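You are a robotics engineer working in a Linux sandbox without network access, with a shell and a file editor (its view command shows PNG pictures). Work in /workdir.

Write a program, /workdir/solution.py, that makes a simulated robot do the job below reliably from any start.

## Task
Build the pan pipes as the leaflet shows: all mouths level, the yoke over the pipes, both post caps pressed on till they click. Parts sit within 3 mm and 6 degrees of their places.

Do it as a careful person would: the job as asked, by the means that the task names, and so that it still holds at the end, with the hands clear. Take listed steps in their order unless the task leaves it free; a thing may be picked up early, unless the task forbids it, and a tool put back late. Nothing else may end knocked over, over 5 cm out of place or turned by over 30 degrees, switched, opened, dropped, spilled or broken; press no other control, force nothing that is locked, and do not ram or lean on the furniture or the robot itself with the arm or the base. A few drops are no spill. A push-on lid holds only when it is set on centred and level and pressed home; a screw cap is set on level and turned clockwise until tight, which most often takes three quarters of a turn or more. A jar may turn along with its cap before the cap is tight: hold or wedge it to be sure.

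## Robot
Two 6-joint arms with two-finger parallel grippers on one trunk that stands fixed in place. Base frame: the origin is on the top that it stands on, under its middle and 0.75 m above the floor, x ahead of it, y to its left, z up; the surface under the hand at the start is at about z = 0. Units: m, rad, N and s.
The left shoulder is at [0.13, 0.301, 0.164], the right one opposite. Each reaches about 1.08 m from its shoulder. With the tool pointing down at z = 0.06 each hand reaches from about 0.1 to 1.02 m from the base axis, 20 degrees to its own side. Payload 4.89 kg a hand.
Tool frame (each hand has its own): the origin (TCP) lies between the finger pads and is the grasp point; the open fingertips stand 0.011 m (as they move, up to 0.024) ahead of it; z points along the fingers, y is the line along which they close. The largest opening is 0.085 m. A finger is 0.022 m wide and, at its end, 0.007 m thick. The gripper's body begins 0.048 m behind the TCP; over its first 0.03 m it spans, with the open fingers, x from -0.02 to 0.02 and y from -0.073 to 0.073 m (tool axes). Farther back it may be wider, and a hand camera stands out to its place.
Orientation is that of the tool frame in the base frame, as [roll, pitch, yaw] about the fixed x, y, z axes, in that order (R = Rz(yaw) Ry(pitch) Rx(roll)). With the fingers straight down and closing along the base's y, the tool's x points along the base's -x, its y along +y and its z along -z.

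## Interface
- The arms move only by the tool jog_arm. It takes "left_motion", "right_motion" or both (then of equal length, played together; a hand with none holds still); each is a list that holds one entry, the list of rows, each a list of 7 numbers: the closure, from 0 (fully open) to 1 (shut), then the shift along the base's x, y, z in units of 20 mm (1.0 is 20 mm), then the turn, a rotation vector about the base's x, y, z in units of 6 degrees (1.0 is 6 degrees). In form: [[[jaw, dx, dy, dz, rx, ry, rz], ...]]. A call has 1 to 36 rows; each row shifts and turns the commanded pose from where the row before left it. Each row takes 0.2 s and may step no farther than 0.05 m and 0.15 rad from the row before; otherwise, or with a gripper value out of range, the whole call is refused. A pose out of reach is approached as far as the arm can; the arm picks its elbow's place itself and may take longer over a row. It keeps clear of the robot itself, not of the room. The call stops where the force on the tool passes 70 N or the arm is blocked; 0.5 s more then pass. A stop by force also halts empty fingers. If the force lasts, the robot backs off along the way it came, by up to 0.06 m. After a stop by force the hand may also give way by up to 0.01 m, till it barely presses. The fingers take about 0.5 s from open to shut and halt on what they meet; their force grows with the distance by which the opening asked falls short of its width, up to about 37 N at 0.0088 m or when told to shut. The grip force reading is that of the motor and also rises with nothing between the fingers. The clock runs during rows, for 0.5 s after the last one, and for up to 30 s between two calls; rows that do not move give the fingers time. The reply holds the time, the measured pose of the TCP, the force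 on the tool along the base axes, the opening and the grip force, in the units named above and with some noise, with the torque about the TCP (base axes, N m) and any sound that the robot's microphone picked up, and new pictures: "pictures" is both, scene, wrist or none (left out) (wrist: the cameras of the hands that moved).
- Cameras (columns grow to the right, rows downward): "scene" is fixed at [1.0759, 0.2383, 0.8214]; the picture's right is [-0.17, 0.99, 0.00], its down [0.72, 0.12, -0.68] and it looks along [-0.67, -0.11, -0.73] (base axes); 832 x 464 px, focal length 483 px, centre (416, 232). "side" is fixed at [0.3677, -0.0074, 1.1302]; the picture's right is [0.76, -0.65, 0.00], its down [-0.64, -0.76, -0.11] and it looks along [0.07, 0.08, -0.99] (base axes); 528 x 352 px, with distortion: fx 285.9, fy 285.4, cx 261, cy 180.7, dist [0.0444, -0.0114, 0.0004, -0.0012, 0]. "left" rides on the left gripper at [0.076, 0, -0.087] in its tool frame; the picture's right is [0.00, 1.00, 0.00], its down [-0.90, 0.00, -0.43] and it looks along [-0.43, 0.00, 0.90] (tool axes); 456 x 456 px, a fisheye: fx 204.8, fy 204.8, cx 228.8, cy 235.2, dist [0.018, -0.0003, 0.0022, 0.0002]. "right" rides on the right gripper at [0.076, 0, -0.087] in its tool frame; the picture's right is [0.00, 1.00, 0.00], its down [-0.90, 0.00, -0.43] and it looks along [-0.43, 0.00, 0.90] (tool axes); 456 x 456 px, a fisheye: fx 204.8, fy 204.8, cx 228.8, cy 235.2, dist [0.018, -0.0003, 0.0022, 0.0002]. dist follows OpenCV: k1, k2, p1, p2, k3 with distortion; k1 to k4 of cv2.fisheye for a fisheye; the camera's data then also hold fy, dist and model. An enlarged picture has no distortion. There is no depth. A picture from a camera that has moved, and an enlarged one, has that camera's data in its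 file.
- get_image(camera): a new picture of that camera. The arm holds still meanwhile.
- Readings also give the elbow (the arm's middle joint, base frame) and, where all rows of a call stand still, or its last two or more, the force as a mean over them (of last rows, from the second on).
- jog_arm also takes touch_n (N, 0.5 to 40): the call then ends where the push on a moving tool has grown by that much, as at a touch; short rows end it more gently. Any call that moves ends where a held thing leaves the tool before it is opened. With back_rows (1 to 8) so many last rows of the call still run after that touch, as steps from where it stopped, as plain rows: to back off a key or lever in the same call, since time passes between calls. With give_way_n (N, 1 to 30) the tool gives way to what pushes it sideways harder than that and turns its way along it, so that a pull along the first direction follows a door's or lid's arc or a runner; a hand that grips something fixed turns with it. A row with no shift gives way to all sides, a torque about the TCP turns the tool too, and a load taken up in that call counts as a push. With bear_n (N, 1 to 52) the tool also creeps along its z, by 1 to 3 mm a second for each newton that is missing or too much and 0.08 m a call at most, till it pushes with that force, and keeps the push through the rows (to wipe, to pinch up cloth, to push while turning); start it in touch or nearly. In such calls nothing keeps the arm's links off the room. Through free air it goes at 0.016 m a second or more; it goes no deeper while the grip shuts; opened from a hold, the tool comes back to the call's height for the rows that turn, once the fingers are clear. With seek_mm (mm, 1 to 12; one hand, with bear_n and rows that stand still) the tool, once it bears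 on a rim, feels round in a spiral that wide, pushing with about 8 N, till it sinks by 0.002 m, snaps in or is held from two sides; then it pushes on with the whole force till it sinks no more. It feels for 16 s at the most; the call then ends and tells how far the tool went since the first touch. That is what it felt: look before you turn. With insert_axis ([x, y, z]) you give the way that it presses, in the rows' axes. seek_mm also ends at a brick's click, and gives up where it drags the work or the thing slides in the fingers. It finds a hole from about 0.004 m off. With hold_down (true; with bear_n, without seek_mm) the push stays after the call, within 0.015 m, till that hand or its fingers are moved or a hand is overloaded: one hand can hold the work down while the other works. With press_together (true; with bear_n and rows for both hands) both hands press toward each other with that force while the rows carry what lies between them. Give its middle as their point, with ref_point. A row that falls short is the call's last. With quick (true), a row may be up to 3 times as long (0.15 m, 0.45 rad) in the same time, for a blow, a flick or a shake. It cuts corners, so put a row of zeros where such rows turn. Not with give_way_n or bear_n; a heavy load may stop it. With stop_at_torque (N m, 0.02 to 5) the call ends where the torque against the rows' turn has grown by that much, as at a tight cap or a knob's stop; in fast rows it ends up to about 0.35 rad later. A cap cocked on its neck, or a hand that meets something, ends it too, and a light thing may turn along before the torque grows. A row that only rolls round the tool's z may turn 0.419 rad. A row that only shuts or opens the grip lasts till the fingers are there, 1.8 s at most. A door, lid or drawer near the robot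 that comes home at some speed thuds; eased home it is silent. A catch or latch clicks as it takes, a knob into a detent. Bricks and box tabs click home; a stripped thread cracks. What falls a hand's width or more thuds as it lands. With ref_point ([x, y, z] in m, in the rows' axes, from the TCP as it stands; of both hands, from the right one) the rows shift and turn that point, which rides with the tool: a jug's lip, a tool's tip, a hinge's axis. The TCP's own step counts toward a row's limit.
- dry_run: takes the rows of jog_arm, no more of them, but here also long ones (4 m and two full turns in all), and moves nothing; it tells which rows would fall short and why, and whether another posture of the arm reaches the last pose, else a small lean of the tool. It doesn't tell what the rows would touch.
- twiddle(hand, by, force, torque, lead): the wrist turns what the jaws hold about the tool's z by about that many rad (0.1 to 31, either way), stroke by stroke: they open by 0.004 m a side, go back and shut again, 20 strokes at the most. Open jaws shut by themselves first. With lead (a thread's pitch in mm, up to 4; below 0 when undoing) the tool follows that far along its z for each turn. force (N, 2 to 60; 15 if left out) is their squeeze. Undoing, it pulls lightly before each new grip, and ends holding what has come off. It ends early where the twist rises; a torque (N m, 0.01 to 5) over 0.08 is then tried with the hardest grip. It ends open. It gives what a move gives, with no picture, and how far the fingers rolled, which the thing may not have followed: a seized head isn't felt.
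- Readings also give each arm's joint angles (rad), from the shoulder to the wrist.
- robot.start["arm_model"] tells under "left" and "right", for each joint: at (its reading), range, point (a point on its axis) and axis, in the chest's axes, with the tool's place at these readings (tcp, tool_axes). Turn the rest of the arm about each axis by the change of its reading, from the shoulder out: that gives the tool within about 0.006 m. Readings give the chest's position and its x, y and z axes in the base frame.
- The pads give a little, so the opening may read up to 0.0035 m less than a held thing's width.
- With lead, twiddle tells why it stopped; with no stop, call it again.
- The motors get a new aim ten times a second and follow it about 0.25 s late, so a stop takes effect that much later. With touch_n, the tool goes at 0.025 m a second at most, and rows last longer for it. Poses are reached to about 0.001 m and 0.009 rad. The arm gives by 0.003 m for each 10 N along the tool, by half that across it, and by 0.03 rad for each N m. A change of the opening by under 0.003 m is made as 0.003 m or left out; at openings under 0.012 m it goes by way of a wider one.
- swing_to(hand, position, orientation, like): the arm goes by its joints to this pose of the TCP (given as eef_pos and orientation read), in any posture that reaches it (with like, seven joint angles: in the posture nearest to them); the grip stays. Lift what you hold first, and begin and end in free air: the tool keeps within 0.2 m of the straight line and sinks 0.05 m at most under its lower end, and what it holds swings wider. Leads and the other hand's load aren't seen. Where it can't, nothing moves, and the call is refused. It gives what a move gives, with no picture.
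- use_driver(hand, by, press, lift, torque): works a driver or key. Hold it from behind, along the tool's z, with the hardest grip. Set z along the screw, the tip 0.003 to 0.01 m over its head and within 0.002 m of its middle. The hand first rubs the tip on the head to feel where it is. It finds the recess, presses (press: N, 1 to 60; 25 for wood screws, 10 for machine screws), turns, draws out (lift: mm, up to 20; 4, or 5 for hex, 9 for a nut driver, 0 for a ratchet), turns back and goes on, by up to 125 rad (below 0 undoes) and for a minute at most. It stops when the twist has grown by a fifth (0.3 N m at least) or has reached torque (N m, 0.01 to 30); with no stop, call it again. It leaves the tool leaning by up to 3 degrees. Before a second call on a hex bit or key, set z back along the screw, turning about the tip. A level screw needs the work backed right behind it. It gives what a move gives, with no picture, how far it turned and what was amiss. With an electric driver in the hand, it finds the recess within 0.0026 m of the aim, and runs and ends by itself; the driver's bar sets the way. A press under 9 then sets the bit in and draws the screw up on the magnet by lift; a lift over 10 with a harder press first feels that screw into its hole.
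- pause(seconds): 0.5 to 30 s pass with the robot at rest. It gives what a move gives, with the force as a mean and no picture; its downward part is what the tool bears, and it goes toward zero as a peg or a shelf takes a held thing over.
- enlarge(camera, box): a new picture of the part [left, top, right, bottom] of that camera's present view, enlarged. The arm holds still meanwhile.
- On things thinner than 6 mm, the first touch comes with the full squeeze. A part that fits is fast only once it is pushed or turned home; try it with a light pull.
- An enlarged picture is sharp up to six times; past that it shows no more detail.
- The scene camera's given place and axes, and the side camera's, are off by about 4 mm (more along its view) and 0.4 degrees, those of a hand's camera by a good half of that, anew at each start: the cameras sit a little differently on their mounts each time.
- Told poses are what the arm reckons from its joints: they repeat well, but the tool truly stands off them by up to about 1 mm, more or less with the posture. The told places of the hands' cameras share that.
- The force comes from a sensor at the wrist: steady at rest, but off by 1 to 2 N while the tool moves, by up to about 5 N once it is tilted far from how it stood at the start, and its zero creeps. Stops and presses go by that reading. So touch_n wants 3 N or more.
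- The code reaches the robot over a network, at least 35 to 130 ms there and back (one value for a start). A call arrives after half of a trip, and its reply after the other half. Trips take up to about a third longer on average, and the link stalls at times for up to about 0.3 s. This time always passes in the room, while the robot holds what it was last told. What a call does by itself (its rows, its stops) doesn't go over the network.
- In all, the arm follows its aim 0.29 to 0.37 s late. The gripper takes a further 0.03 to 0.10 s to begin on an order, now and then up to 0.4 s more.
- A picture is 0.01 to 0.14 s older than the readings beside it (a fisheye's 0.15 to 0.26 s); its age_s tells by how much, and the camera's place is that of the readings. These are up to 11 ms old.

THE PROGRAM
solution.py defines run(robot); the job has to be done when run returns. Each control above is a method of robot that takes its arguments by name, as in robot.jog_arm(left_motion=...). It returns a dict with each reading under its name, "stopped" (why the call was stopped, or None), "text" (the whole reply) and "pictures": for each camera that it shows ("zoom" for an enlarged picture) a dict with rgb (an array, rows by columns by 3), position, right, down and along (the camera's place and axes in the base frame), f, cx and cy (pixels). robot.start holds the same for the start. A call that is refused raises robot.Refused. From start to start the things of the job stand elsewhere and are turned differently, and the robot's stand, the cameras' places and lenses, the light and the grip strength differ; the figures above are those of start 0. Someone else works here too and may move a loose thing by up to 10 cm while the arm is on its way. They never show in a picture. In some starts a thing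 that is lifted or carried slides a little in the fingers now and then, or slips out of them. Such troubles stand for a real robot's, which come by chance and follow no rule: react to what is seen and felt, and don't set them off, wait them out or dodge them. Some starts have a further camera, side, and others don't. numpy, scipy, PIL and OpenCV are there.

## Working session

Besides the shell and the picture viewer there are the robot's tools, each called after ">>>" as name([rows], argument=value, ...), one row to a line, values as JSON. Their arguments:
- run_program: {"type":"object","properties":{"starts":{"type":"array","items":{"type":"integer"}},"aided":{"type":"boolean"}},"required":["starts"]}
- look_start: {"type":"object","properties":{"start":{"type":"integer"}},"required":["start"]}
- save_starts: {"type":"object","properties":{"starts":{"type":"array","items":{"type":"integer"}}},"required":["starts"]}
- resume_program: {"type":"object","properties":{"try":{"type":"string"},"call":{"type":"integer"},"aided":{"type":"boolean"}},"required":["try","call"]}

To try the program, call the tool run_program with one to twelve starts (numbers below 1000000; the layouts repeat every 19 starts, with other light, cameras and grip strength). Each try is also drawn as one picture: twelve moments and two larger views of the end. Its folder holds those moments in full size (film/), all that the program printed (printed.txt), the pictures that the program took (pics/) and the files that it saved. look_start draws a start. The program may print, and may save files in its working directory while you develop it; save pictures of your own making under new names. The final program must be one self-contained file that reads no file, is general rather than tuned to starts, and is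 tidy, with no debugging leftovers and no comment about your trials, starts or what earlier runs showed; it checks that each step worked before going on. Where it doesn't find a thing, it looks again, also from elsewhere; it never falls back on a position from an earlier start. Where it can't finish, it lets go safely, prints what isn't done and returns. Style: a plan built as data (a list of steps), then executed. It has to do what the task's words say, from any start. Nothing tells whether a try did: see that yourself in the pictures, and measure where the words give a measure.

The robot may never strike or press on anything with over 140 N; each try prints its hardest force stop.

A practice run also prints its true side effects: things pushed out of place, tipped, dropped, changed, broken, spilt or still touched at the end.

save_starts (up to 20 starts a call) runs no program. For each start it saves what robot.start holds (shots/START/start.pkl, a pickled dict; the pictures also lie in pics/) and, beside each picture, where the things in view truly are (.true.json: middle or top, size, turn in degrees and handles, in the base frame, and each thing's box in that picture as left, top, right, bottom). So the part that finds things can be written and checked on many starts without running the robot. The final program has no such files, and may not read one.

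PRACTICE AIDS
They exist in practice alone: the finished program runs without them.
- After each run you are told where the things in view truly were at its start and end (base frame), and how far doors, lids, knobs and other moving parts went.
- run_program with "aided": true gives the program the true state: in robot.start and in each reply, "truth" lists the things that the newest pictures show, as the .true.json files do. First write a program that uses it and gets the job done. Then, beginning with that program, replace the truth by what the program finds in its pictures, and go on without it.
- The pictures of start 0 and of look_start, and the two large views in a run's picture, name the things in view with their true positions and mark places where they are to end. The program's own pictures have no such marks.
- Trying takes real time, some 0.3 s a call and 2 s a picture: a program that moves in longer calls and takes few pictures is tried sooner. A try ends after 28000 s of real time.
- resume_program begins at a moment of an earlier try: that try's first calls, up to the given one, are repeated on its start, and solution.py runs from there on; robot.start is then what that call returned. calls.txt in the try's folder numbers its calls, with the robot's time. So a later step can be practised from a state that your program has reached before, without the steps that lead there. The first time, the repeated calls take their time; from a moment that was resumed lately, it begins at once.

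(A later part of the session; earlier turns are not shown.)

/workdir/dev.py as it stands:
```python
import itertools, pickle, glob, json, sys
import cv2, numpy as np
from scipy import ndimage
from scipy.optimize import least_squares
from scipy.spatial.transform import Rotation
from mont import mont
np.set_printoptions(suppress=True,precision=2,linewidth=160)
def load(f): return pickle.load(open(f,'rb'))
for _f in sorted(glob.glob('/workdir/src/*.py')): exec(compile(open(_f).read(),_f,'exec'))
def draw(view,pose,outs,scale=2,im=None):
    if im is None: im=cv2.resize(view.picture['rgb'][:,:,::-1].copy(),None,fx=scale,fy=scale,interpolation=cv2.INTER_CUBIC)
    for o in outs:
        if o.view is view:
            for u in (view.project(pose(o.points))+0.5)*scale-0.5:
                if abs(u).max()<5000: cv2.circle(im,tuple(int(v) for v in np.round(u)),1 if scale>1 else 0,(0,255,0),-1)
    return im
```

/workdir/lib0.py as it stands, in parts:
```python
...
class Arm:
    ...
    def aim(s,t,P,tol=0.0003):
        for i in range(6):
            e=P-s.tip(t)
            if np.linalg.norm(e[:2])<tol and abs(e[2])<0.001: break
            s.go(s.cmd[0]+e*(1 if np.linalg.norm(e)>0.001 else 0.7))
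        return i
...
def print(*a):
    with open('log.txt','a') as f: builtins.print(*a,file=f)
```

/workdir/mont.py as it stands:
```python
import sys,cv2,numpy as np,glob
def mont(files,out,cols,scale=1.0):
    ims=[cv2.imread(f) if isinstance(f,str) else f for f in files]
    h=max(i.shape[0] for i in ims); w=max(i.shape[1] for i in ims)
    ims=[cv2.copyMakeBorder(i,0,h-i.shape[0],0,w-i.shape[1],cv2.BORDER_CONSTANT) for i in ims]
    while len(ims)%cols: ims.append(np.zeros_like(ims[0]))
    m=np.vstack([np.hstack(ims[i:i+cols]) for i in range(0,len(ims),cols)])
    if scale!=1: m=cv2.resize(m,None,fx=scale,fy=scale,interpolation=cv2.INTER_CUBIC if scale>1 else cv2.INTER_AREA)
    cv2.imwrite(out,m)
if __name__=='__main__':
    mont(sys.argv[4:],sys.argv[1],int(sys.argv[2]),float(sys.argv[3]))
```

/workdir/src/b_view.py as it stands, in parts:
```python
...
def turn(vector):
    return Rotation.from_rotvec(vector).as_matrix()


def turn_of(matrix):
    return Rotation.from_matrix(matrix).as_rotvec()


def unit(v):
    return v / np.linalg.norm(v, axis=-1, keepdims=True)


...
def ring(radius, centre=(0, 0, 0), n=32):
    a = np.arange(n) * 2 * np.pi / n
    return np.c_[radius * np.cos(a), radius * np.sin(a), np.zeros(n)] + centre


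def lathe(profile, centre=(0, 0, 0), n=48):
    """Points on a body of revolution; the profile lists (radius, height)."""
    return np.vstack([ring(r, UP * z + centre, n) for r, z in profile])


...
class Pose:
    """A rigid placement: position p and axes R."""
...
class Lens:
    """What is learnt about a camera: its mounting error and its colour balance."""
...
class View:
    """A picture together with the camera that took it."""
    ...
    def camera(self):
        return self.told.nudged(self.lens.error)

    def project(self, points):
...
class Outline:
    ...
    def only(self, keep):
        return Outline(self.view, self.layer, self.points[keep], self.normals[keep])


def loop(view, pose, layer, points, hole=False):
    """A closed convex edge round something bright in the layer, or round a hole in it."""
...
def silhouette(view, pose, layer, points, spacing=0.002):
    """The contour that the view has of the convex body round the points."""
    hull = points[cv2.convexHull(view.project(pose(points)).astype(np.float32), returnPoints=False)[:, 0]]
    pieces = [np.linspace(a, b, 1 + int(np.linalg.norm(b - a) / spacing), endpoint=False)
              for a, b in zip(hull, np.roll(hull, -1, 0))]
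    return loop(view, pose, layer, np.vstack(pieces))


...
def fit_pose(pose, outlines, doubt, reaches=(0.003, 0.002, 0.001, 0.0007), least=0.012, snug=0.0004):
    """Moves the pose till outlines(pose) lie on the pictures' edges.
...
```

```bash
cd /workdir; cat > /tmp/m.py <<'E'
exec(open('/workdir/dev.py').read())
lens=Lens(); lens.error=np.load('/tmp/err18.npy'); R='runs/003_start18/'
V=[View(load(R+f'a{k}.pkl'),lens) for k in range(14)]
L=0.16388*2**(-np.array([0,2,4,5,7,9,11,12,14])/12)+0.010
def near(v,p,r):
    o=loop(v,p,'light',ring(r,n=48),True); d=unit((v.camera.p-p.p)[:2]); return o.only(unit(o.points[:,:2])@d>-0.1)
for r in (0.0082,0.0085,0.0088):
  print('r',r)
  for i in (2,4,6,7,8):
    p,s=fit_pose(Pose([0.3604,0.11+0.082-0.0205*i,0.215-L[i]]),lambda p:[near(v,p,r) for v in V],[.002,.002,.003,0,0,0],snug=0.00015)
    print(i,(p.p-[0.36,0.11,-L[i]])*1e3,round(s,2))
for sg in(1,-1):
  for r,c in ((0.0028,.0006),(0.003,.0006),(0.0032,.0006)):
    pin=lathe([(r-c,0),(r,-c),(r,-0.006)])
    def f(p): 
        os=[silhouette(v,p,'yellow',pin,0.0005) for v in V]; return [o.only(o.points[:,2]>-0.0055) for o in os]
    p,s=fit_pose(Pose([0.3604,0.11+sg*0.1045,0.172]),f,[.002,.002,.003,0,0,0],snug=0.00015); print('pin',r,(p.p-[0.36,0.11,0])*1e3,round(s,2))
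  for r in (0.0065,0.007,0.0075):
    post=lathe([(r-0.001,0),(r,-0.001),(r,-0.03)])
    def f(p): 
        os=[silhouette(v,p,'warm',post,0.001) for v in V]; return [o.only(o.points[:,2]>-0.029) for o in os]
    p,s=fit_pose(Pose([0.3604,0.11+sg*0.1045,0.154]),f,[.002,.002,.003,0,0,0],snug=0.00015); print('post',r,(p.p-[0.36,0.11,0])*1e3,round(s,2))
Y=[View(load(R+f'y{k}.pkl'),lens) for k in range(2)]+[View(load(R+'c0.pkl'),lens)]
for r in (0.0093,0.0096,0.0099):
    print(r,[(lambda q:(np.round((q[0].p[1]-0.11)*1e3,1).item(),round(float(q[1]),2)))(fit_pose(Pose([0.215,0.11+0.082-0.0205*i,0.029]),lambda p:[loop(v,p,'warm',ring(r),True) for v in Y],[.002,.002,0,0,0,0],snug=0.0002)) for i in (0,2,4,6,8)])
for r in (0.0034,0.0037,0.004):
    print(r,[(lambda q:(np.round((q[0].p[:2]-[.215,0.11])*1e3,1),round(float(q[1]),2)))(fit_pose(Pose([0.215,0.11+s*0.1045,0.029]),lambda p:[loop(v,p,'light',ring(r),True) for v in Y],[.002,.002,0,0,0,0],snug=0.0002)) for s in (1,-1)])
def top(v,z,c,w,res):
    g=np.arange(-w,w,res); P=np.stack([*np.meshgrid(c[0]+g,c[1]+g,indexing='ij'),np.full((len(g),)*2,z)],-1); u=v.project(P).astype(np.float32)
    im=cv2.remap(v.picture['rgb'][:,:,::-1].copy(),u[...,0],u[...,1],cv2.INTER_CUBIC)
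    for k in range(0,len(g),int(round(0.005/res))): im[k,::4]=255; im[::4,k]=255
    return im
mont([top(Y[2],0.029,(0.215,0.11-0.1045),0.02,0.0001),top(Y[0],0.029,(0.215,0.11+0.1045),0.02,0.0001),top(V[10],0.154,(0.3604,0.11+0.1045),0.02,0.0001),top(V[3],0.215-L[7],(0.3604,0.11-0.0615),0.02,0.0001)],'v/a.png',4)
E
python3 /tmp/m.py
```

```text
r 0.0082
2 [  0.66  40.9  215.26] 0.42
4 [  0.54  -0.23 215.73] 0.46
6 [  0.6  -41.13 215.37] 0.54
7 [  0.59 -61.68 215.03] 0.57
8 [  0.51 -82.24 214.91] 0.54
r 0.0085
2 [  0.92  41.3  214.86] 0.31
4 [  0.77  -0.29 217.  ] 0.21
6 [  0.8  -41.46 215.36] 0.4
7 [  0.63 -62.07 214.92] 0.48
8 [  0.51 -82.59 214.87] 0.49
r 0.0088
2 [  1.17  41.57 214.7 ] 0.27
4 [  1.17  -0.34 218.73] 0.23
6 [  0.95 -41.78 215.35] 0.37
7 [  0.75 -62.45 214.8 ] 0.38
8 [  0.66 -82.92 214.86] 0.4
pin 0.0028 [  0.62 105.73 172.11] 0.63
pin 0.003 [  0.62 105.67 171.78] 0.68
pin 0.0032 [  0.68 105.58 171.51] 0.37
post 0.0065 [  0.27 104.91 158.04] 0.36
post 0.007 [  0.65 105.97 154.48] 0.6
post 0.0075 [  1.04 107.27 150.8 ] 0.23
pin 0.0028 [   0.46 -106.    171.87] 0.49
pin 0.003 [   0.45 -106.05  171.43] 0.46
pin 0.0032 [   0.46 -106.08  170.96] 0.28
post 0.0065 [   0.34 -105.57  155.93] 0.27
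post 0.007 [   0.49 -106.31  154.06] 0.42
post 0.0075 [   0.87 -107.58  151.68] 0.19
0.0093 [(82.3, 0.5), (40.4, 0.25), (0.3, 0.66), (-40.6, 0.56), (-83.0, 0.22)]
0.0096 [(82.0, 0.5), (40.2, 0.38), (0.2, 0.28), (-40.1, 0.34), (-83.4, 0.19)]
0.0099 [(81.8, 0.44), (40.4, 0.28), (0.8, 0.23), (-41.1, 0.25), (-83.7, 0.22)]
0.0034 [(array([  0.1, 105.8]), 0.44), (array([   1.1, -106.4]), 0.42)]
0.0037 [(array([  0.5, 105.7]), 0.78), (array([   0.9, -106.1]), 0.61)]
0.004 [(array([  0.6, 105.7]), 0.47), (array([   0.5, -106.2]), 0.59)]
```

View /workdir/v/a.png

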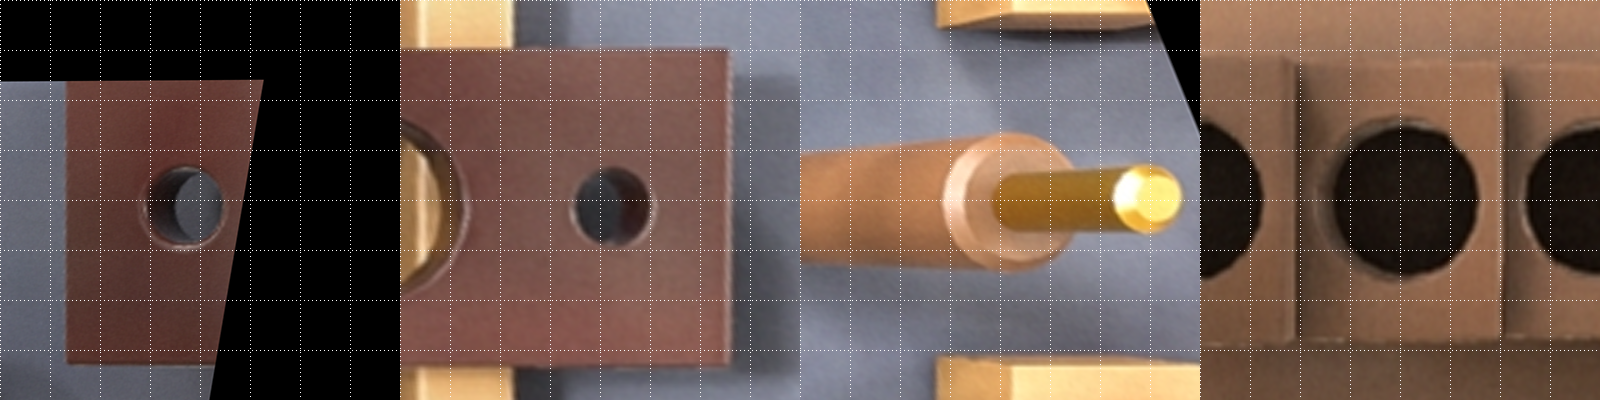

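```bash
cd /workdir
cat > src/a_head.py <<'E'
"""Builds the pan pipes: nine pipes from the longest to the shortest, the yoke, the two post caps.

The hand cameras find the parts and are calibrated on the spot. Each part is measured again where
it lies and once more in the fingers, by fitting its outline to the picture's edges.
"""
import itertools

import cv2
import numpy as np
from scipy import ndimage
from scipy.optimize import least_squares
from scipy.spatial.transform import Rotation

# ---------------------------------------------------------------- the kit (m)

BOARD_HALF = np.array([0.40, 0.17])
BOARD_TOP = 0.009
HOLDER_HALF, HOLDER_TOP = 0.016, 0.031

NOTES = ("do", "re", "mi", "fa", "sol", "la", "si", "high do", "high re")
LENGTHS = 0.16388 * 2 ** (-np.array([0, 2, 4, 5, 7, 9, 11, 12, 14]) / 12) + 0.010
PIPE_RADIUS, BORE_RADIUS = 0.008, 0.0059

# The frame's origin lies under its middle on the table; its x runs from the lowest socket to the highest.
FRAME_HALF, FRAME_PLATE = np.array([0.125, 0.04]), 0.019
SOCKET_X = 0.0205 * np.arange(-4, 5)
SOCKET_RADIUS, SOCKET_DEPTH = 0.0082, 0.018
MOUTH_LEVEL = 0.197
RIMS = np.c_[SOCKET_X, np.zeros(9), MOUTH_LEVEL - LENGTHS + SOCKET_DEPTH]
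POST_X, POST_RADIUS, SHOULDER = 0.106, 0.007, 0.154
PIN_RADIUS, PIN_TOP = 0.0029, 0.172

# The yoke's origin is the middle of its top face, a cap's and a pipe's the middle of the foot.
YOKE_HALF, YOKE_THICK, YOKE_REST = np.array([0.118, 0.016]), 0.008, 0.029
YOKE_HOLE, PIN_HOLE = 0.0093, 0.0037
CAP_RADIUS, CAP_HEIGHT = 0.008, 0.015

# ---------------------------------------------------------------- the hand (m, tool axes)

OPENING = 0.085
CAMERA_PLACE = np.array([0.0754, 0.0, -0.087])
CAMERA_PITCH = 0.445


E
cat > src/c_arm.py <<'E'
# ---------------------------------------------------------------- arms

class Trouble(Exception):
    """A step did not work out."""


class Slipped(Trouble):
    """The carried part has left the fingers."""


def tool_axes(heading, tilt=0.0):
    """Fingers down, the camera on the heading's side; a tilt swings the fingers toward that side."""
    return turn(UP * heading) @ np.diag([1.0, -1.0, -1.0]) @ turn([0, tilt, 0])


def heading_of(axes):
    return np.arctan2(axes[0, 1], -axes[1, 1]) % (2 * np.pi)


def clipped(v, most):
    return v * min(1.0, most / max(np.linalg.norm(v), 1e-12))


class Arm:
    """One arm with its gripper and camera; it keeps track of the commanded pose."""

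    MOUNT = Pose(CAMERA_PLACE, turn([0, -CAMERA_PITCH, 0]) @ turn(UP * np.pi / 2))
    JOINTS = [0, 1, 3, 4, 5, 6]

    def __init__(self, robot, side, readings):
        self.robot, self.side, self.readings = robot, side, readings
        self.lens = Lens()
        self.fisheye = robot.start["pictures"][side]
        self.aim, self.jaw, self.holding = self.pose, 0.0, False
        model = robot.start["arm_model"][side]
        chest = Pose(readings["chest position"], np.array(readings["chest axes"]).T)
        self.rest = np.array(model["at"])[self.JOINTS]
        self.limits = np.array(model["range"])[self.JOINTS]
        self.points = chest(np.array(model["point"])[self.JOINTS])
        self.axes = unit(np.array(model["axis"])[self.JOINTS] @ chest.R.T)
        self.tool = chest * Pose(model["tcp"], Rotation.from_matrix(np.array(model["tool_axes"]).T).as_matrix())
        self.base = self.points[0] * [1, 1, 0]

    # -- readings

    def read(self, name):
        return np.array(self.readings[f"{self.side}_{name}"])

    @property
    def pose(self):
        return Pose(self.read("eef_pos"), Rotation.from_euler("xyz", self.read("orientation")).as_matrix())

    @property
    def width(self):
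        return float(self.read("grip_width"))

    # -- kinematics

    def chain(self, angles):
        """The tool's pose, and a point and the axis of each joint."""
        moved, points, axes = Pose(), [], []
        for point, axis, angle in zip(self.points, self.axes, angles - self.rest):
            points.append(moved(point))
            axes.append(moved.R @ axis)
            spin = turn(axis * angle)
            moved = moved * Pose(point - spin @ point, spin)
        return moved * self.tool, np.array(points), np.array(axes)

    def solve(self, goal):
        """Joint angles for the pose in the present posture, or None where there are none."""
        angles = self.rest.copy()
        for waypoint in self.route(self.tool, goal, 0.1, 0.4, sweep=True) + [goal] * 6:
            tool, points, axes = self.chain(angles)
            miss = np.r_[waypoint.p - tool.p, turn_of(waypoint.R @ tool.R.T)]
            slope = np.r_[np.cross(axes, tool.p - points).T, axes.T]
            angles += clipped(np.linalg.solve(slope.T @ slope + 1e-5 * np.eye(6), slope.T @ miss), 0.9)
        inside = (angles > self.limits[:, 0] + 0.1) & (angles < self.limits[:, 1] - 0.1)
        return angles if np.linalg.norm(miss) < 1e-3 and inside.all() and angles[2] > 0.3 else None

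    def route(self, start, goal, step, swing, sweep=False):
        """Evenly spaced poses up to the goal: on a straight line, or sweeping round the arm's base."""
        headings = heading_of(start.R), heading_of(goal.R)
        leans = [turn(-UP * h) @ pose.R for h, pose in zip(headings, (start, goal))]
        lean = turn_of(leans[1] @ leans[0].T)
        a, b = (complex(*(pose.p - self.base)[:2]) for pose in (start, goal))
        arc = np.angle(b / a)
        length = np.linalg.norm(goal.p - start.p)
        if sweep:
            length = np.linalg.norm([arc * max(abs(a), abs(b)), abs(b) - abs(a), goal.p[2] - start.p[2]])
        angle = np.hypot(headings[1] - headings[0], np.linalg.norm(lean))
        count = int(max(1, np.ceil(length / step), np.ceil(angle / swing)))
        poses = []
        for t in np.arange(1, count + 1) / count:
            p = start.p + t * (goal.p - start.p)
            if sweep:
                c = (abs(a) + t * (abs(b) - abs(a))) * np.exp(1j * (np.angle(a) + t * arc))
                p[:2] = self.base[:2] + [c.real, c.imag]
            poses.append(Pose(p, turn(UP * (headings[0] + t * (headings[1] - headings[0]))) @ turn(t * lean) @ leans[0]))
        return poses

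    def rows(self, poses):
        return [[float(v) for v in (self.jaw, *((b.p - a.p) / 0.02), *(turn_of(b.R @ a.R.T) / np.radians(6)))]
                for a, b in zip([self.aim] + poses, poses)]

    # -- motion

    def follow(self, poses, **options):
        """Runs through the poses, one a row; returns the last reply."""
        for first in range(0, len(poses), 36):
            part = poses[first:first + 36]
            reply = self.robot.jog_arm(**{f"{self.side}_motion": [self.rows(part)]}, **options)
            self.readings.update(reply)
            now = self.pose
            if reply["stopped"] or "bear_n" in options:
                nearest = min(part, key=lambda q: np.linalg.norm(q.p - now.p) + np.linalg.norm(turn_of(q.R @ now.R.T)))
                self.aim = Pose(now.p, nearest.R)
            else:
                self.aim = part[-1]
            # The arm rests within a small band round its command; what lies beyond is the command's own drift.
            self.aim = Pose(now.p + clipped(self.aim.p - now.p, 0.0012),
                            turn(clipped(turn_of(self.aim.R @ now.R.T), 0.008)) @ now.R)
            if self.holding and self.width < 0.010:
                self.holding = False
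                raise Slipped("the part slipped out of the fingers")
            if reply["stopped"]:
                break
        return reply

    def path(self, goals, step=0.035, sweep=False):
        poses = [self.aim]
        for goal in goals:
            poses += self.route(poses[-1], goal, step, 0.13, sweep)
        return poses[1:]

    def move(self, *goals, step=0.035, sweep=False, **options):
        """Moves through free air and comes to rest."""
        reply = self.follow(self.path(goals, step, sweep) + [goals[-1]] * 2, **options)
        if reply["stopped"] or np.linalg.norm(self.pose.p - goals[-1].p) > 0.005:
            raise Trouble(f"the {self.side} hand fell short: {reply['stopped'] or 'out of reach'}")

    def travel(self, goal, height):
        """Rises to the height, sweeps over to the goal and comes down on it."""
        over = [Pose([*pose.p[:2], max(height, pose.p[2])], pose.R) for pose in (self.aim, goal)]
        self.move(*over, goal, sweep=True)

    def set_opening(self, width):
        self.jaw = float(np.clip(1 - width / OPENING, 0, 1))
        self.holding = self.holding and width == 0
        self.follow([self.aim] * 3)

    def objection(self, *goals):
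        """Why the arm could not go through the goals from here, or None."""
        reply = self.robot.dry_run(**{f"{self.side}_motion": [self.rows(self.path(goals, 0.25, True))]})
        return reply.get(f"{self.side} hand would fall short")

    # -- camera

    def look(self):
        return View(self.robot.get_image(camera=self.side)["pictures"][self.side], self.lens)

    def zoom(self, points, margin=0.008):
        """An enlarged picture that holds the points."""
        camera = self.pose * self.MOUNT
        whole = View({**self.fisheye, "position": camera.p, "right": camera.R[:, 0],
                      "down": camera.R[:, 1], "along": camera.R[:, 2]}, self.lens)
        u = whole.project((np.atleast_2d(points)[:, None] + ring(margin, n=8)).reshape(-1, 3))
        low = np.clip(np.floor(u.min(0)), 0, whole.size - 16)
        high = np.clip(np.ceil(u.max(0)), low + 16, whole.size)
        reply = self.robot.enlarge(camera=self.side, box=[int(v) for v in (*low, *high)])
        return View(reply["pictures"]["zoom"], self.lens)

    def camera_over(self, point, height, heading):
        """The tool pose that puts the camera straight over the point, the TCP at the height."""
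        axes = tool_axes(heading)
        return Pose([*(np.array(point)[:2] - (axes @ CAMERA_PLACE)[:2]), height], axes)


E
cat > build.sh <<'E'
#!/bin/bash
# build.sh [dev override file]
cat /workdir/src/*.py > /workdir/solution.py
if [ -n "$1" ]; then cat /workdir/devlib.py "$1" >> /workdir/solution.py; fi
E
chmod +x build.sh
cat > devlib.py <<'E'

import pickle, builtins
def print(*a):
    with open('log.txt','a') as f: builtins.print(*a,file=f)
np.set_printoptions(suppress=True,precision=1,linewidth=200)
def keep(name,views): pickle.dump([v.picture for v in views],open(name+'.pkl','wb'))
E
cat > /tmp/x.py <<'E'
def run(robot):
    rd=dict(robot.start); L,R=Arm(robot,'left',rd),Arm(robot,'right',rd)
    y0=[t for t in robot.start['truth'] if t['name']=='pipe yoke'][0]['centre'][1] if isinstance(robot.start['truth'],list) else None
    R.travel(Pose([0.45,-0.5,0.36],tool_axes(np.pi)),0.36)
    L.travel(Pose([0.42,0.3,0.40],tool_axes(np.pi)),0.36); vs=[L.look()]
    for k,u in enumerate((0.36,0.18,0,-0.18,-0.36)):
        L.move(L.camera_over([0.30 if k%2==0 else 0.39,y0+u],0.28,np.pi),sweep=True); vs.append(L.look())
    keep('survey',vs); pickle.dump(robot.start['truth'],open('truth.pkl','wb'))
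E
./build.sh /tmp/x.py; python3 - <<'E'
exec(open('/workdir/dev.py').read())
d=load('/workdir/shots/0/start.pkl')
class Rb: start=d
for h in('left','right'):
    a=Arm(Rb,h,d); c=a.pose*a.MOUNT; v=View(d['pictures'][h],a.lens); print(c.p-v.told.p,turn_of(c.R@v.told.R.T)*1e3,heading_of(a.pose.R),heading_of(tool_axes(1,0.3)),tool_axes(0,0.3)[:,2])
    import time; t=time.time(); print(a.solve(Pose([0.36,0.2,0.3],tool_axes(1.5*np.pi))),time.time()-t)
E
```

```text
[-0. -0. -0.] [-0.63  0.27  1.33] 3.142185307179586 1.0 [ 0.3   0.   -0.96]
[ 0.26 -0.35  1.97  1.63  1.57  1.84] 0.002305269241333008
[ 0. -0.  0.] [ 0.22 -0.53  1.17] 3.142001185306528 1.0 [ 0.3   0.   -0.96]
[ 0.92  0.45  1.14  1.58  1.57 -0.65] 0.0020291805267333984
```

>>> run_program(starts=[0,4,12,13], aided=true)

```text
start 0: the program ran to its end; ended at 21 s after 13 calls; force stops 0; side effects: none; picture: runs/010_start0/film.png
truly, at the start (base frame, m): do pipe middle [0.405, 0.27, 0.096], turned -90.0 degrees; re pipe middle [0.305, -0.15, 0.087], turned -90.0 degrees; mi pipe middle [0.305, 0.34, 0.079], turned -90.0 degrees; fa pipe middle [0.405, -0.22, 0.075], turned -90.0 degrees; sol pipe middle [0.305, 0.27, 0.069], turned -90.0 degrees; la pipe middle [0.305, -0.29, 0.063], turned -90.0 degrees; si pipe middle [0.305, 0.41, 0.057], turned -90.0 degrees; high do pipe middle [0.405, -0.15, 0.055], turned -90.0 degrees; high re pipe middle [0.405, 0.34, 0.051], turned -90.0 degrees; pipe yoke middle [0.215, 0.06, 0.025], turned -90.0 degrees; post cap middle [0.371, 0.419, 0.017], turned 10.0 degrees; post cap middle [0.173, 0.074, 0.017], turned 159.0 degrees; electric pencil sharpener start key middle [0.555, 0.212, 0.112], slid to -0.0 (shut 0.0, open 0.003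); battery charger middle [0.578, -0.03, 0.014], turned -90.0 degrees; battery charger plug middle [0.745, -0.1, 0.075], turned -90.0 degrees; electric pencil sharpener middle [0.59, 0.2, 0.055], turned -90.0 degrees
truly, at the end (base frame, m): do pipe middle [0.405, 0.27, 0.096], turned -90.0 degrees; re pipe middle [0.305, -0.15, 0.087], turned -90.0 degrees; mi pipe middle [0.305, 0.34, 0.079], turned -90.0 degrees; fa pipe middle [0.405, -0.22, 0.075], turned -90.0 degrees; sol pipe middle [0.305, 0.27, 0.069], turned -90.0 degrees; la pipe middle [0.305, -0.29, 0.063], turned -90.0 degrees; si pipe middle [0.305, 0.41, 0.057], turned -90.0 degrees; high do pipe middle [0.405, -0.15, 0.055], turned -90.0 degrees; high re pipe middle [0.405, 0.34, 0.051], turned -90.0 degrees; pipe yoke middle [0.215, 0.06, 0.025], turned -90.0 degrees; post cap middle [0.371, 0.419, 0.017], turned 10.0 degrees; post cap middle [0.173, 0.074, 0.017], turned 159.0 degrees; label printer battery cover middle [0.351, -0.405, 0.032], turned to 0.0 degrees (shut 0.0, open 115.0); label printer letter q key middle [0.285, -0.382, 0.026], slid to -0.0 (shut 0.0, open 0.003); label printer letter w key middle [0.285, -0.399, 0.026], slid to -0.0 (shut 0.0, open 0.003); label printer letter a key middle [0.267, -0.387, 0.026], slid to -0.0 (shut 0.0, open 0.003)
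truly, parts that move: electric pencil sharpener start key slides from 0 (shut) to 3 (open) mm: -0 at the start, -0 to -0 on the way, -0 at the end; bar lamp arm turns from 0 (shut) to 50 (open) degrees: -0 at the start, -0 to -0 on the way, -0 at the end; label printer battery cover turns from 0 (shut) to 115 (open) degrees: 0 at the start, 0 to 0 on the way, 0 at the end; desk stapler lever turns from 0 (shut) to 20 (open) degrees: -0 at the start, -0 to -0 on the way, -0 at the end; label printer letter i key slides from 0 (shut) to 3 (open) mm: -0 at the start, -0 to -0 on the way, -0 at the end; electric pencil sharpener shavings drawer slides from 0 (shut) to 70 (open) mm: 0 at the start, 0 to 0 on the way, 0 at the end; label printer letter q key slides from 0 (shut) to 3 (open) mm: -0 at the start, -0 to -0 on the way, -0 at the end; label printer letter w key slides from 0 (shut) to 3 (open) mm: -0 at the start, -0 to -0 on the way, -0 at the end

start 4: the program ran to its end; ended at 22 s after 13 calls; force stops 0; side effects: none; picture: runs/010_start4/film.png
truly, at the start (base frame, m): do pipe middle [0.405, 0.32, 0.096], turned -90.0 degrees; re pipe middle [0.305, -0.1, 0.087], turned -90.0 degrees; mi pipe middle [0.305, 0.39, 0.079], turned -90.0 degrees; fa pipe middle [0.405, -0.17, 0.075], turned -90.0 degrees; sol pipe middle [0.305, 0.32, 0.069], turned -90.0 degrees; la pipe middle [0.305, -0.24, 0.063], turned -90.0 degrees; si pipe middle [0.305, 0.46, 0.057], turned -90.0 degrees; high do pipe middle [0.405, -0.1, 0.055], turned -90.0 degrees; high re pipe middle [0.405, 0.39, 0.051], turned -90.0 degrees; pipe yoke middle [0.215, 0.11, 0.025], turned -90.0 degrees; post cap middle [0.16, 0.347, 0.017], turned 33.0 degrees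; post cap middle [0.198, -0.145, 0.017], turned 97.0 degrees; bar lamp arm middle [0.475, 0.896, 0.322], turned to -0.0 degrees (shut 0.0, open 50.0); pan pipe frame middle [0.36, 0.11, 0.09], turned -90.0 degrees; electric pencil sharpener start key middle [0.555, 0.262, 0.112], slid to -0.0 (shut 0.0, open 0.003); battery charger middle [0.578, 0.02, 0.014], turned -90.0 degrees
truly, at the end (base frame, m): do pipe middle [0.405, 0.32, 0.096], turned -90.0 degrees; re pipe middle [0.305, -0.1, 0.087], turned -90.0 degrees; mi pipe middle [0.305, 0.39, 0.079], turned -90.0 degrees; fa pipe middle [0.405, -0.17, 0.075], turned -90.0 degrees; sol pipe middle [0.305, 0.32, 0.069], turned -90.0 degrees; la pipe middle [0.305, -0.24, 0.063], turned -90.0 degrees; si pipe middle [0.305, 0.46, 0.057], turned -90.0 degrees; high do pipe middle [0.405, -0.1, 0.055], turned -90.0 degrees; high re pipe middle [0.405, 0.39, 0.051], turned -90.0 degrees; pipe yoke middle [0.215, 0.11, 0.025], turned -90.0 degrees; post cap middle [0.16, 0.347, 0.017], turned 33.0 degrees; post cap middle [0.198, -0.145, 0.017], turned 97.0 degrees; label printer battery cover middle [0.351, -0.355, 0.032], turned to 0.0 degrees (shut 0.0, open 115.0); label printer letter q key middle [0.285, -0.332, 0.026], slid to -0.0 (shut 0.0, open 0.003); label printer letter w key middle [0.285, -0.349, 0.026], slid to -0.0 (shut 0.0, open 0.003); label printer letter a key middle [0.267, -0.337, 0.026], slid to -0.0 (shut 0.0, open 0.003)
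truly, parts that move: bar lamp arm turns from 0 (shut) to 50 (open) degrees: -0 at the start, -0 to -0 on the way, -0 at the end; electric pencil sharpener start key slides from 0 (shut) to 3 (open) mm: -0 at the start, -0 to -0 on the way, -0 at the end; desk stapler lever turns from 0 (shut) to 20 (open) degrees: -0 at the start, -0 to -0 on the way, -0 at the end; label printer battery cover turns from 0 (shut) to 115 (open) degrees: 0 at the start, 0 to 0 on the way, 0 at the end; label printer letter p key slides from 0 (shut) to 3 (open) mm: -0 at the start, -0 to -0 on the way, -0 at the end; electric pencil sharpener shavings drawer slides from 0 (shut) to 70 (open) mm: 0 at the start, 0 to 0 on the way, 0 at the end; label printer letter q key slides from 0 (shut) to 3 (open) mm: -0 at the start, -0 to -0 on the way, -0 at the end; label printer letter w key slides from 0 (shut) to 3 (open) mm: -0 at the start, -0 to -0 on the way, -0 at the end

start 12: the program ran to its end; ended at 22 s after 13 calls; force stops 0; side effects: none; picture: runs/010_start12/film.png
truly, at the start (base frame, m): do pipe middle [0.405, 0.52, 0.096], turned -90.0 degrees; re pipe middle [0.305, 0.1, 0.087], turned -90.0 degrees; mi pipe middle [0.305, 0.59, 0.079], turned -90.0 degrees; fa pipe middle [0.405, 0.03, 0.075], turned -90.0 degrees; sol pipe middle [0.305, 0.52, 0.069], turned -90.0 degrees; la pipe middle [0.305, -0.04, 0.063], turned -90.0 degrees; si pipe middle [0.305, 0.66, 0.057], turned -90.0 degrees; high do pipe middle [0.405, 0.1, 0.055], turned -90.0 degrees; high re pipe middle [0.405, 0.59, 0.051], turned -90.0 degrees; pipe yoke middle [0.215, 0.31, 0.025], turned -90.0 degrees; post cap middle [0.147, 0.316, 0.008], turned -9.0 degrees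; post cap middle [0.379, 0.149, 0.017], turned -76.0 degrees; electric pencil sharpener start key middle [0.555, 0.462, 0.112], slid to -0.0 (shut 0.0, open 0.003); label printer battery cover middle [0.351, -0.155, 0.032], turned to 0.0 degrees (shut 0.0, open 115.0); label printer letter q key middle [0.285, -0.132, 0.026], slid to -0.0 (shut 0.0, open 0.003); electric pencil sharpener middle [0.59, 0.45, 0.055], turned -90.0 degrees
truly, at the end (base frame, m): do pipe middle [0.405, 0.52, 0.096], turned -90.0 degrees; re pipe middle [0.305, 0.1, 0.087], turned -90.0 degrees; mi pipe middle [0.305, 0.59, 0.079], turned -90.0 degrees; fa pipe middle [0.405, 0.03, 0.075], turned -90.0 degrees; sol pipe middle [0.305, 0.52, 0.069], turned -90.0 degrees; la pipe middle [0.305, -0.04, 0.063], turned -90.0 degrees; si pipe middle [0.305, 0.66, 0.057], turned -90.0 degrees; high do pipe middle [0.405, 0.1, 0.055], turned -90.0 degrees; high re pipe middle [0.405, 0.59, 0.051], turned -90.0 degrees; pipe yoke middle [0.215, 0.31, 0.025], turned -90.0 degrees; post cap middle [0.147, 0.316, 0.008], turned -9.0 degrees; post cap middle [0.379, 0.149, 0.017], turned -76.0 degrees; label printer battery cover middle [0.351, -0.155, 0.032], turned to 0.0 degrees (shut 0.0, open 115.0); label printer letter q key middle [0.285, -0.132, 0.026], slid to -0.0 (shut 0.0, open 0.003); label printer letter w key middle [0.285, -0.149, 0.026], slid to -0.0 (shut 0.0, open 0.003); label printer letter a key middle [0.267, -0.137, 0.026], slid to -0.0 (shut 0.0, open 0.003)
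truly, parts that move: electric pencil sharpener start key slides from 0 (shut) to 3 (open) mm: -0 at the start, -0 to -0 on the way, -0 at the end; label printer battery cover turns from 0 (shut) to 115 (open) degrees: 0 at the start, 0 to 0 on the way, 0 at the end; label printer letter q key slides from 0 (shut) to 3 (open) mm: -0 at the start, -0 to -0 on the way, -0 at the end; desk stapler lever turns from 0 (shut) to 20 (open) degrees: -0 at the start, -0 to -0 on the way, -0 at the end; card terminal one key slides from 0 (shut) to 3 (open) mm: -0 at the start, -0 to -0 on the way, -0 at the end; electric pencil sharpener shavings drawer slides from 0 (shut) to 70 (open) mm: 0 at the start, 0 to 0 on the way, 0 at the end; label printer letter w key slides from 0 (shut) to 3 (open) mm: -0 at the start, -0 to -0 on the way, -0 at the end; label printer letter a key slides from 0 (shut) to 3 (open) mm: -0 at the start, -0 to -0 on the way, -0 at the end

start 13: the program ran to its end; ended at 24 s after 13 calls; force stops 0; side effects: none; picture: runs/010_start13/film.png
truly, at the start (base frame, m): do pipe middle [0.405, 0.37, 0.096], turned -90.0 degrees; re pipe middle [0.305, -0.05, 0.087], turned -90.0 degrees; mi pipe middle [0.305, 0.44, 0.079], turned -90.0 degrees; fa pipe middle [0.405, -0.12, 0.075], turned -90.0 degrees; sol pipe middle [0.305, 0.37, 0.069], turned -90.0 degrees; la pipe middle [0.305, -0.19, 0.063], turned -90.0 degrees; si pipe middle [0.305, 0.51, 0.057], turned -90.0 degrees; high do pipe middle [0.405, -0.05, 0.055], turned -90.0 degrees; high re pipe middle [0.405, 0.44, 0.051], turned -90.0 degrees; pipe yoke middle [0.215, 0.16, 0.025], turned -90.0 degrees; post cap middle [0.184, 0.433, 0.017], turned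 -4.0 degrees; post cap middle [0.429, 0.19, 0.017], turned -79.0 degrees; bar lamp arm middle [0.475, 0.946, 0.322], turned to -0.0 degrees (shut 0.0, open 50.0); bar lamp middle [0.475, 0.845, 0.142], turned 0.0 degrees; pan pipe frame middle [0.36, 0.16, 0.09], turned -90.0 degrees; bar lamp switch middle [0.44, 0.845, 0.023], turned to -0.0 degrees (shut 0.0, open 24.0)
truly, at the end (base frame, m): do pipe middle [0.405, 0.37, 0.096], turned -90.0 degrees; re pipe middle [0.305, -0.05, 0.087], turned -90.0 degrees; mi pipe middle [0.305, 0.44, 0.079], turned -90.0 degrees; fa pipe middle [0.405, -0.12, 0.075], turned -90.0 degrees; sol pipe middle [0.305, 0.37, 0.069], turned -90.0 degrees; la pipe middle [0.305, -0.19, 0.063], turned -90.0 degrees; si pipe middle [0.305, 0.51, 0.057], turned -90.0 degrees; high do pipe middle [0.405, -0.05, 0.055], turned -90.0 degrees; high re pipe middle [0.405, 0.44, 0.051], turned -90.0 degrees; pipe yoke middle [0.215, 0.16, 0.025], turned -90.0 degrees; post cap middle [0.184, 0.433, 0.017], turned -4.0 degrees; post cap middle [0.429, 0.19, 0.017], turned -79.0 degrees; label printer battery cover middle [0.351, -0.305, 0.032], turned to 0.0 degrees (shut 0.0, open 115.0); label printer letter q key middle [0.285, -0.282, 0.026], slid to -0.0 (shut 0.0, open 0.003); label printer letter w key middle [0.285, -0.299, 0.026], slid to -0.0 (shut 0.0, open 0.003); label printer letter a key middle [0.267, -0.287, 0.026], slid to -0.0 (shut 0.0, open 0.003)
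truly, parts that move: bar lamp arm turns from 0 (shut) to 50 (open) degrees: -0 at the start, -0 to -0 on the way, -0 at the end; bar lamp switch turns from 0 (shut) to 24 (open) degrees: -0 at the start, -0 to -0 on the way, -0 at the end; desk stapler lever turns from 0 (shut) to 20 (open) degrees: -0 at the start, -0 to -0 on the way, -0 at the end; label printer letter p key slides from 0 (shut) to 3 (open) mm: -0 at the start, -0 to -0 on the way, -0 at the end; electric pencil sharpener start key slides from 0 (shut) to 3 (open) mm: -0 at the start, -0 to -0 on the way, -0 at the end; electric pencil sharpener shavings drawer slides from 0 (shut) to 70 (open) mm: 0 at the start, 0 to 0 on the way, 0 at the end; label printer battery cover turns from 0 (shut) to 115 (open) degrees: 0 at the start, 0 to 0 on the way, 0 at the end; label printer letter q key slides from 0 (shut) to 3 (open) mm: -0 at the start, -0 to -0 on the way, -0 at the end
```

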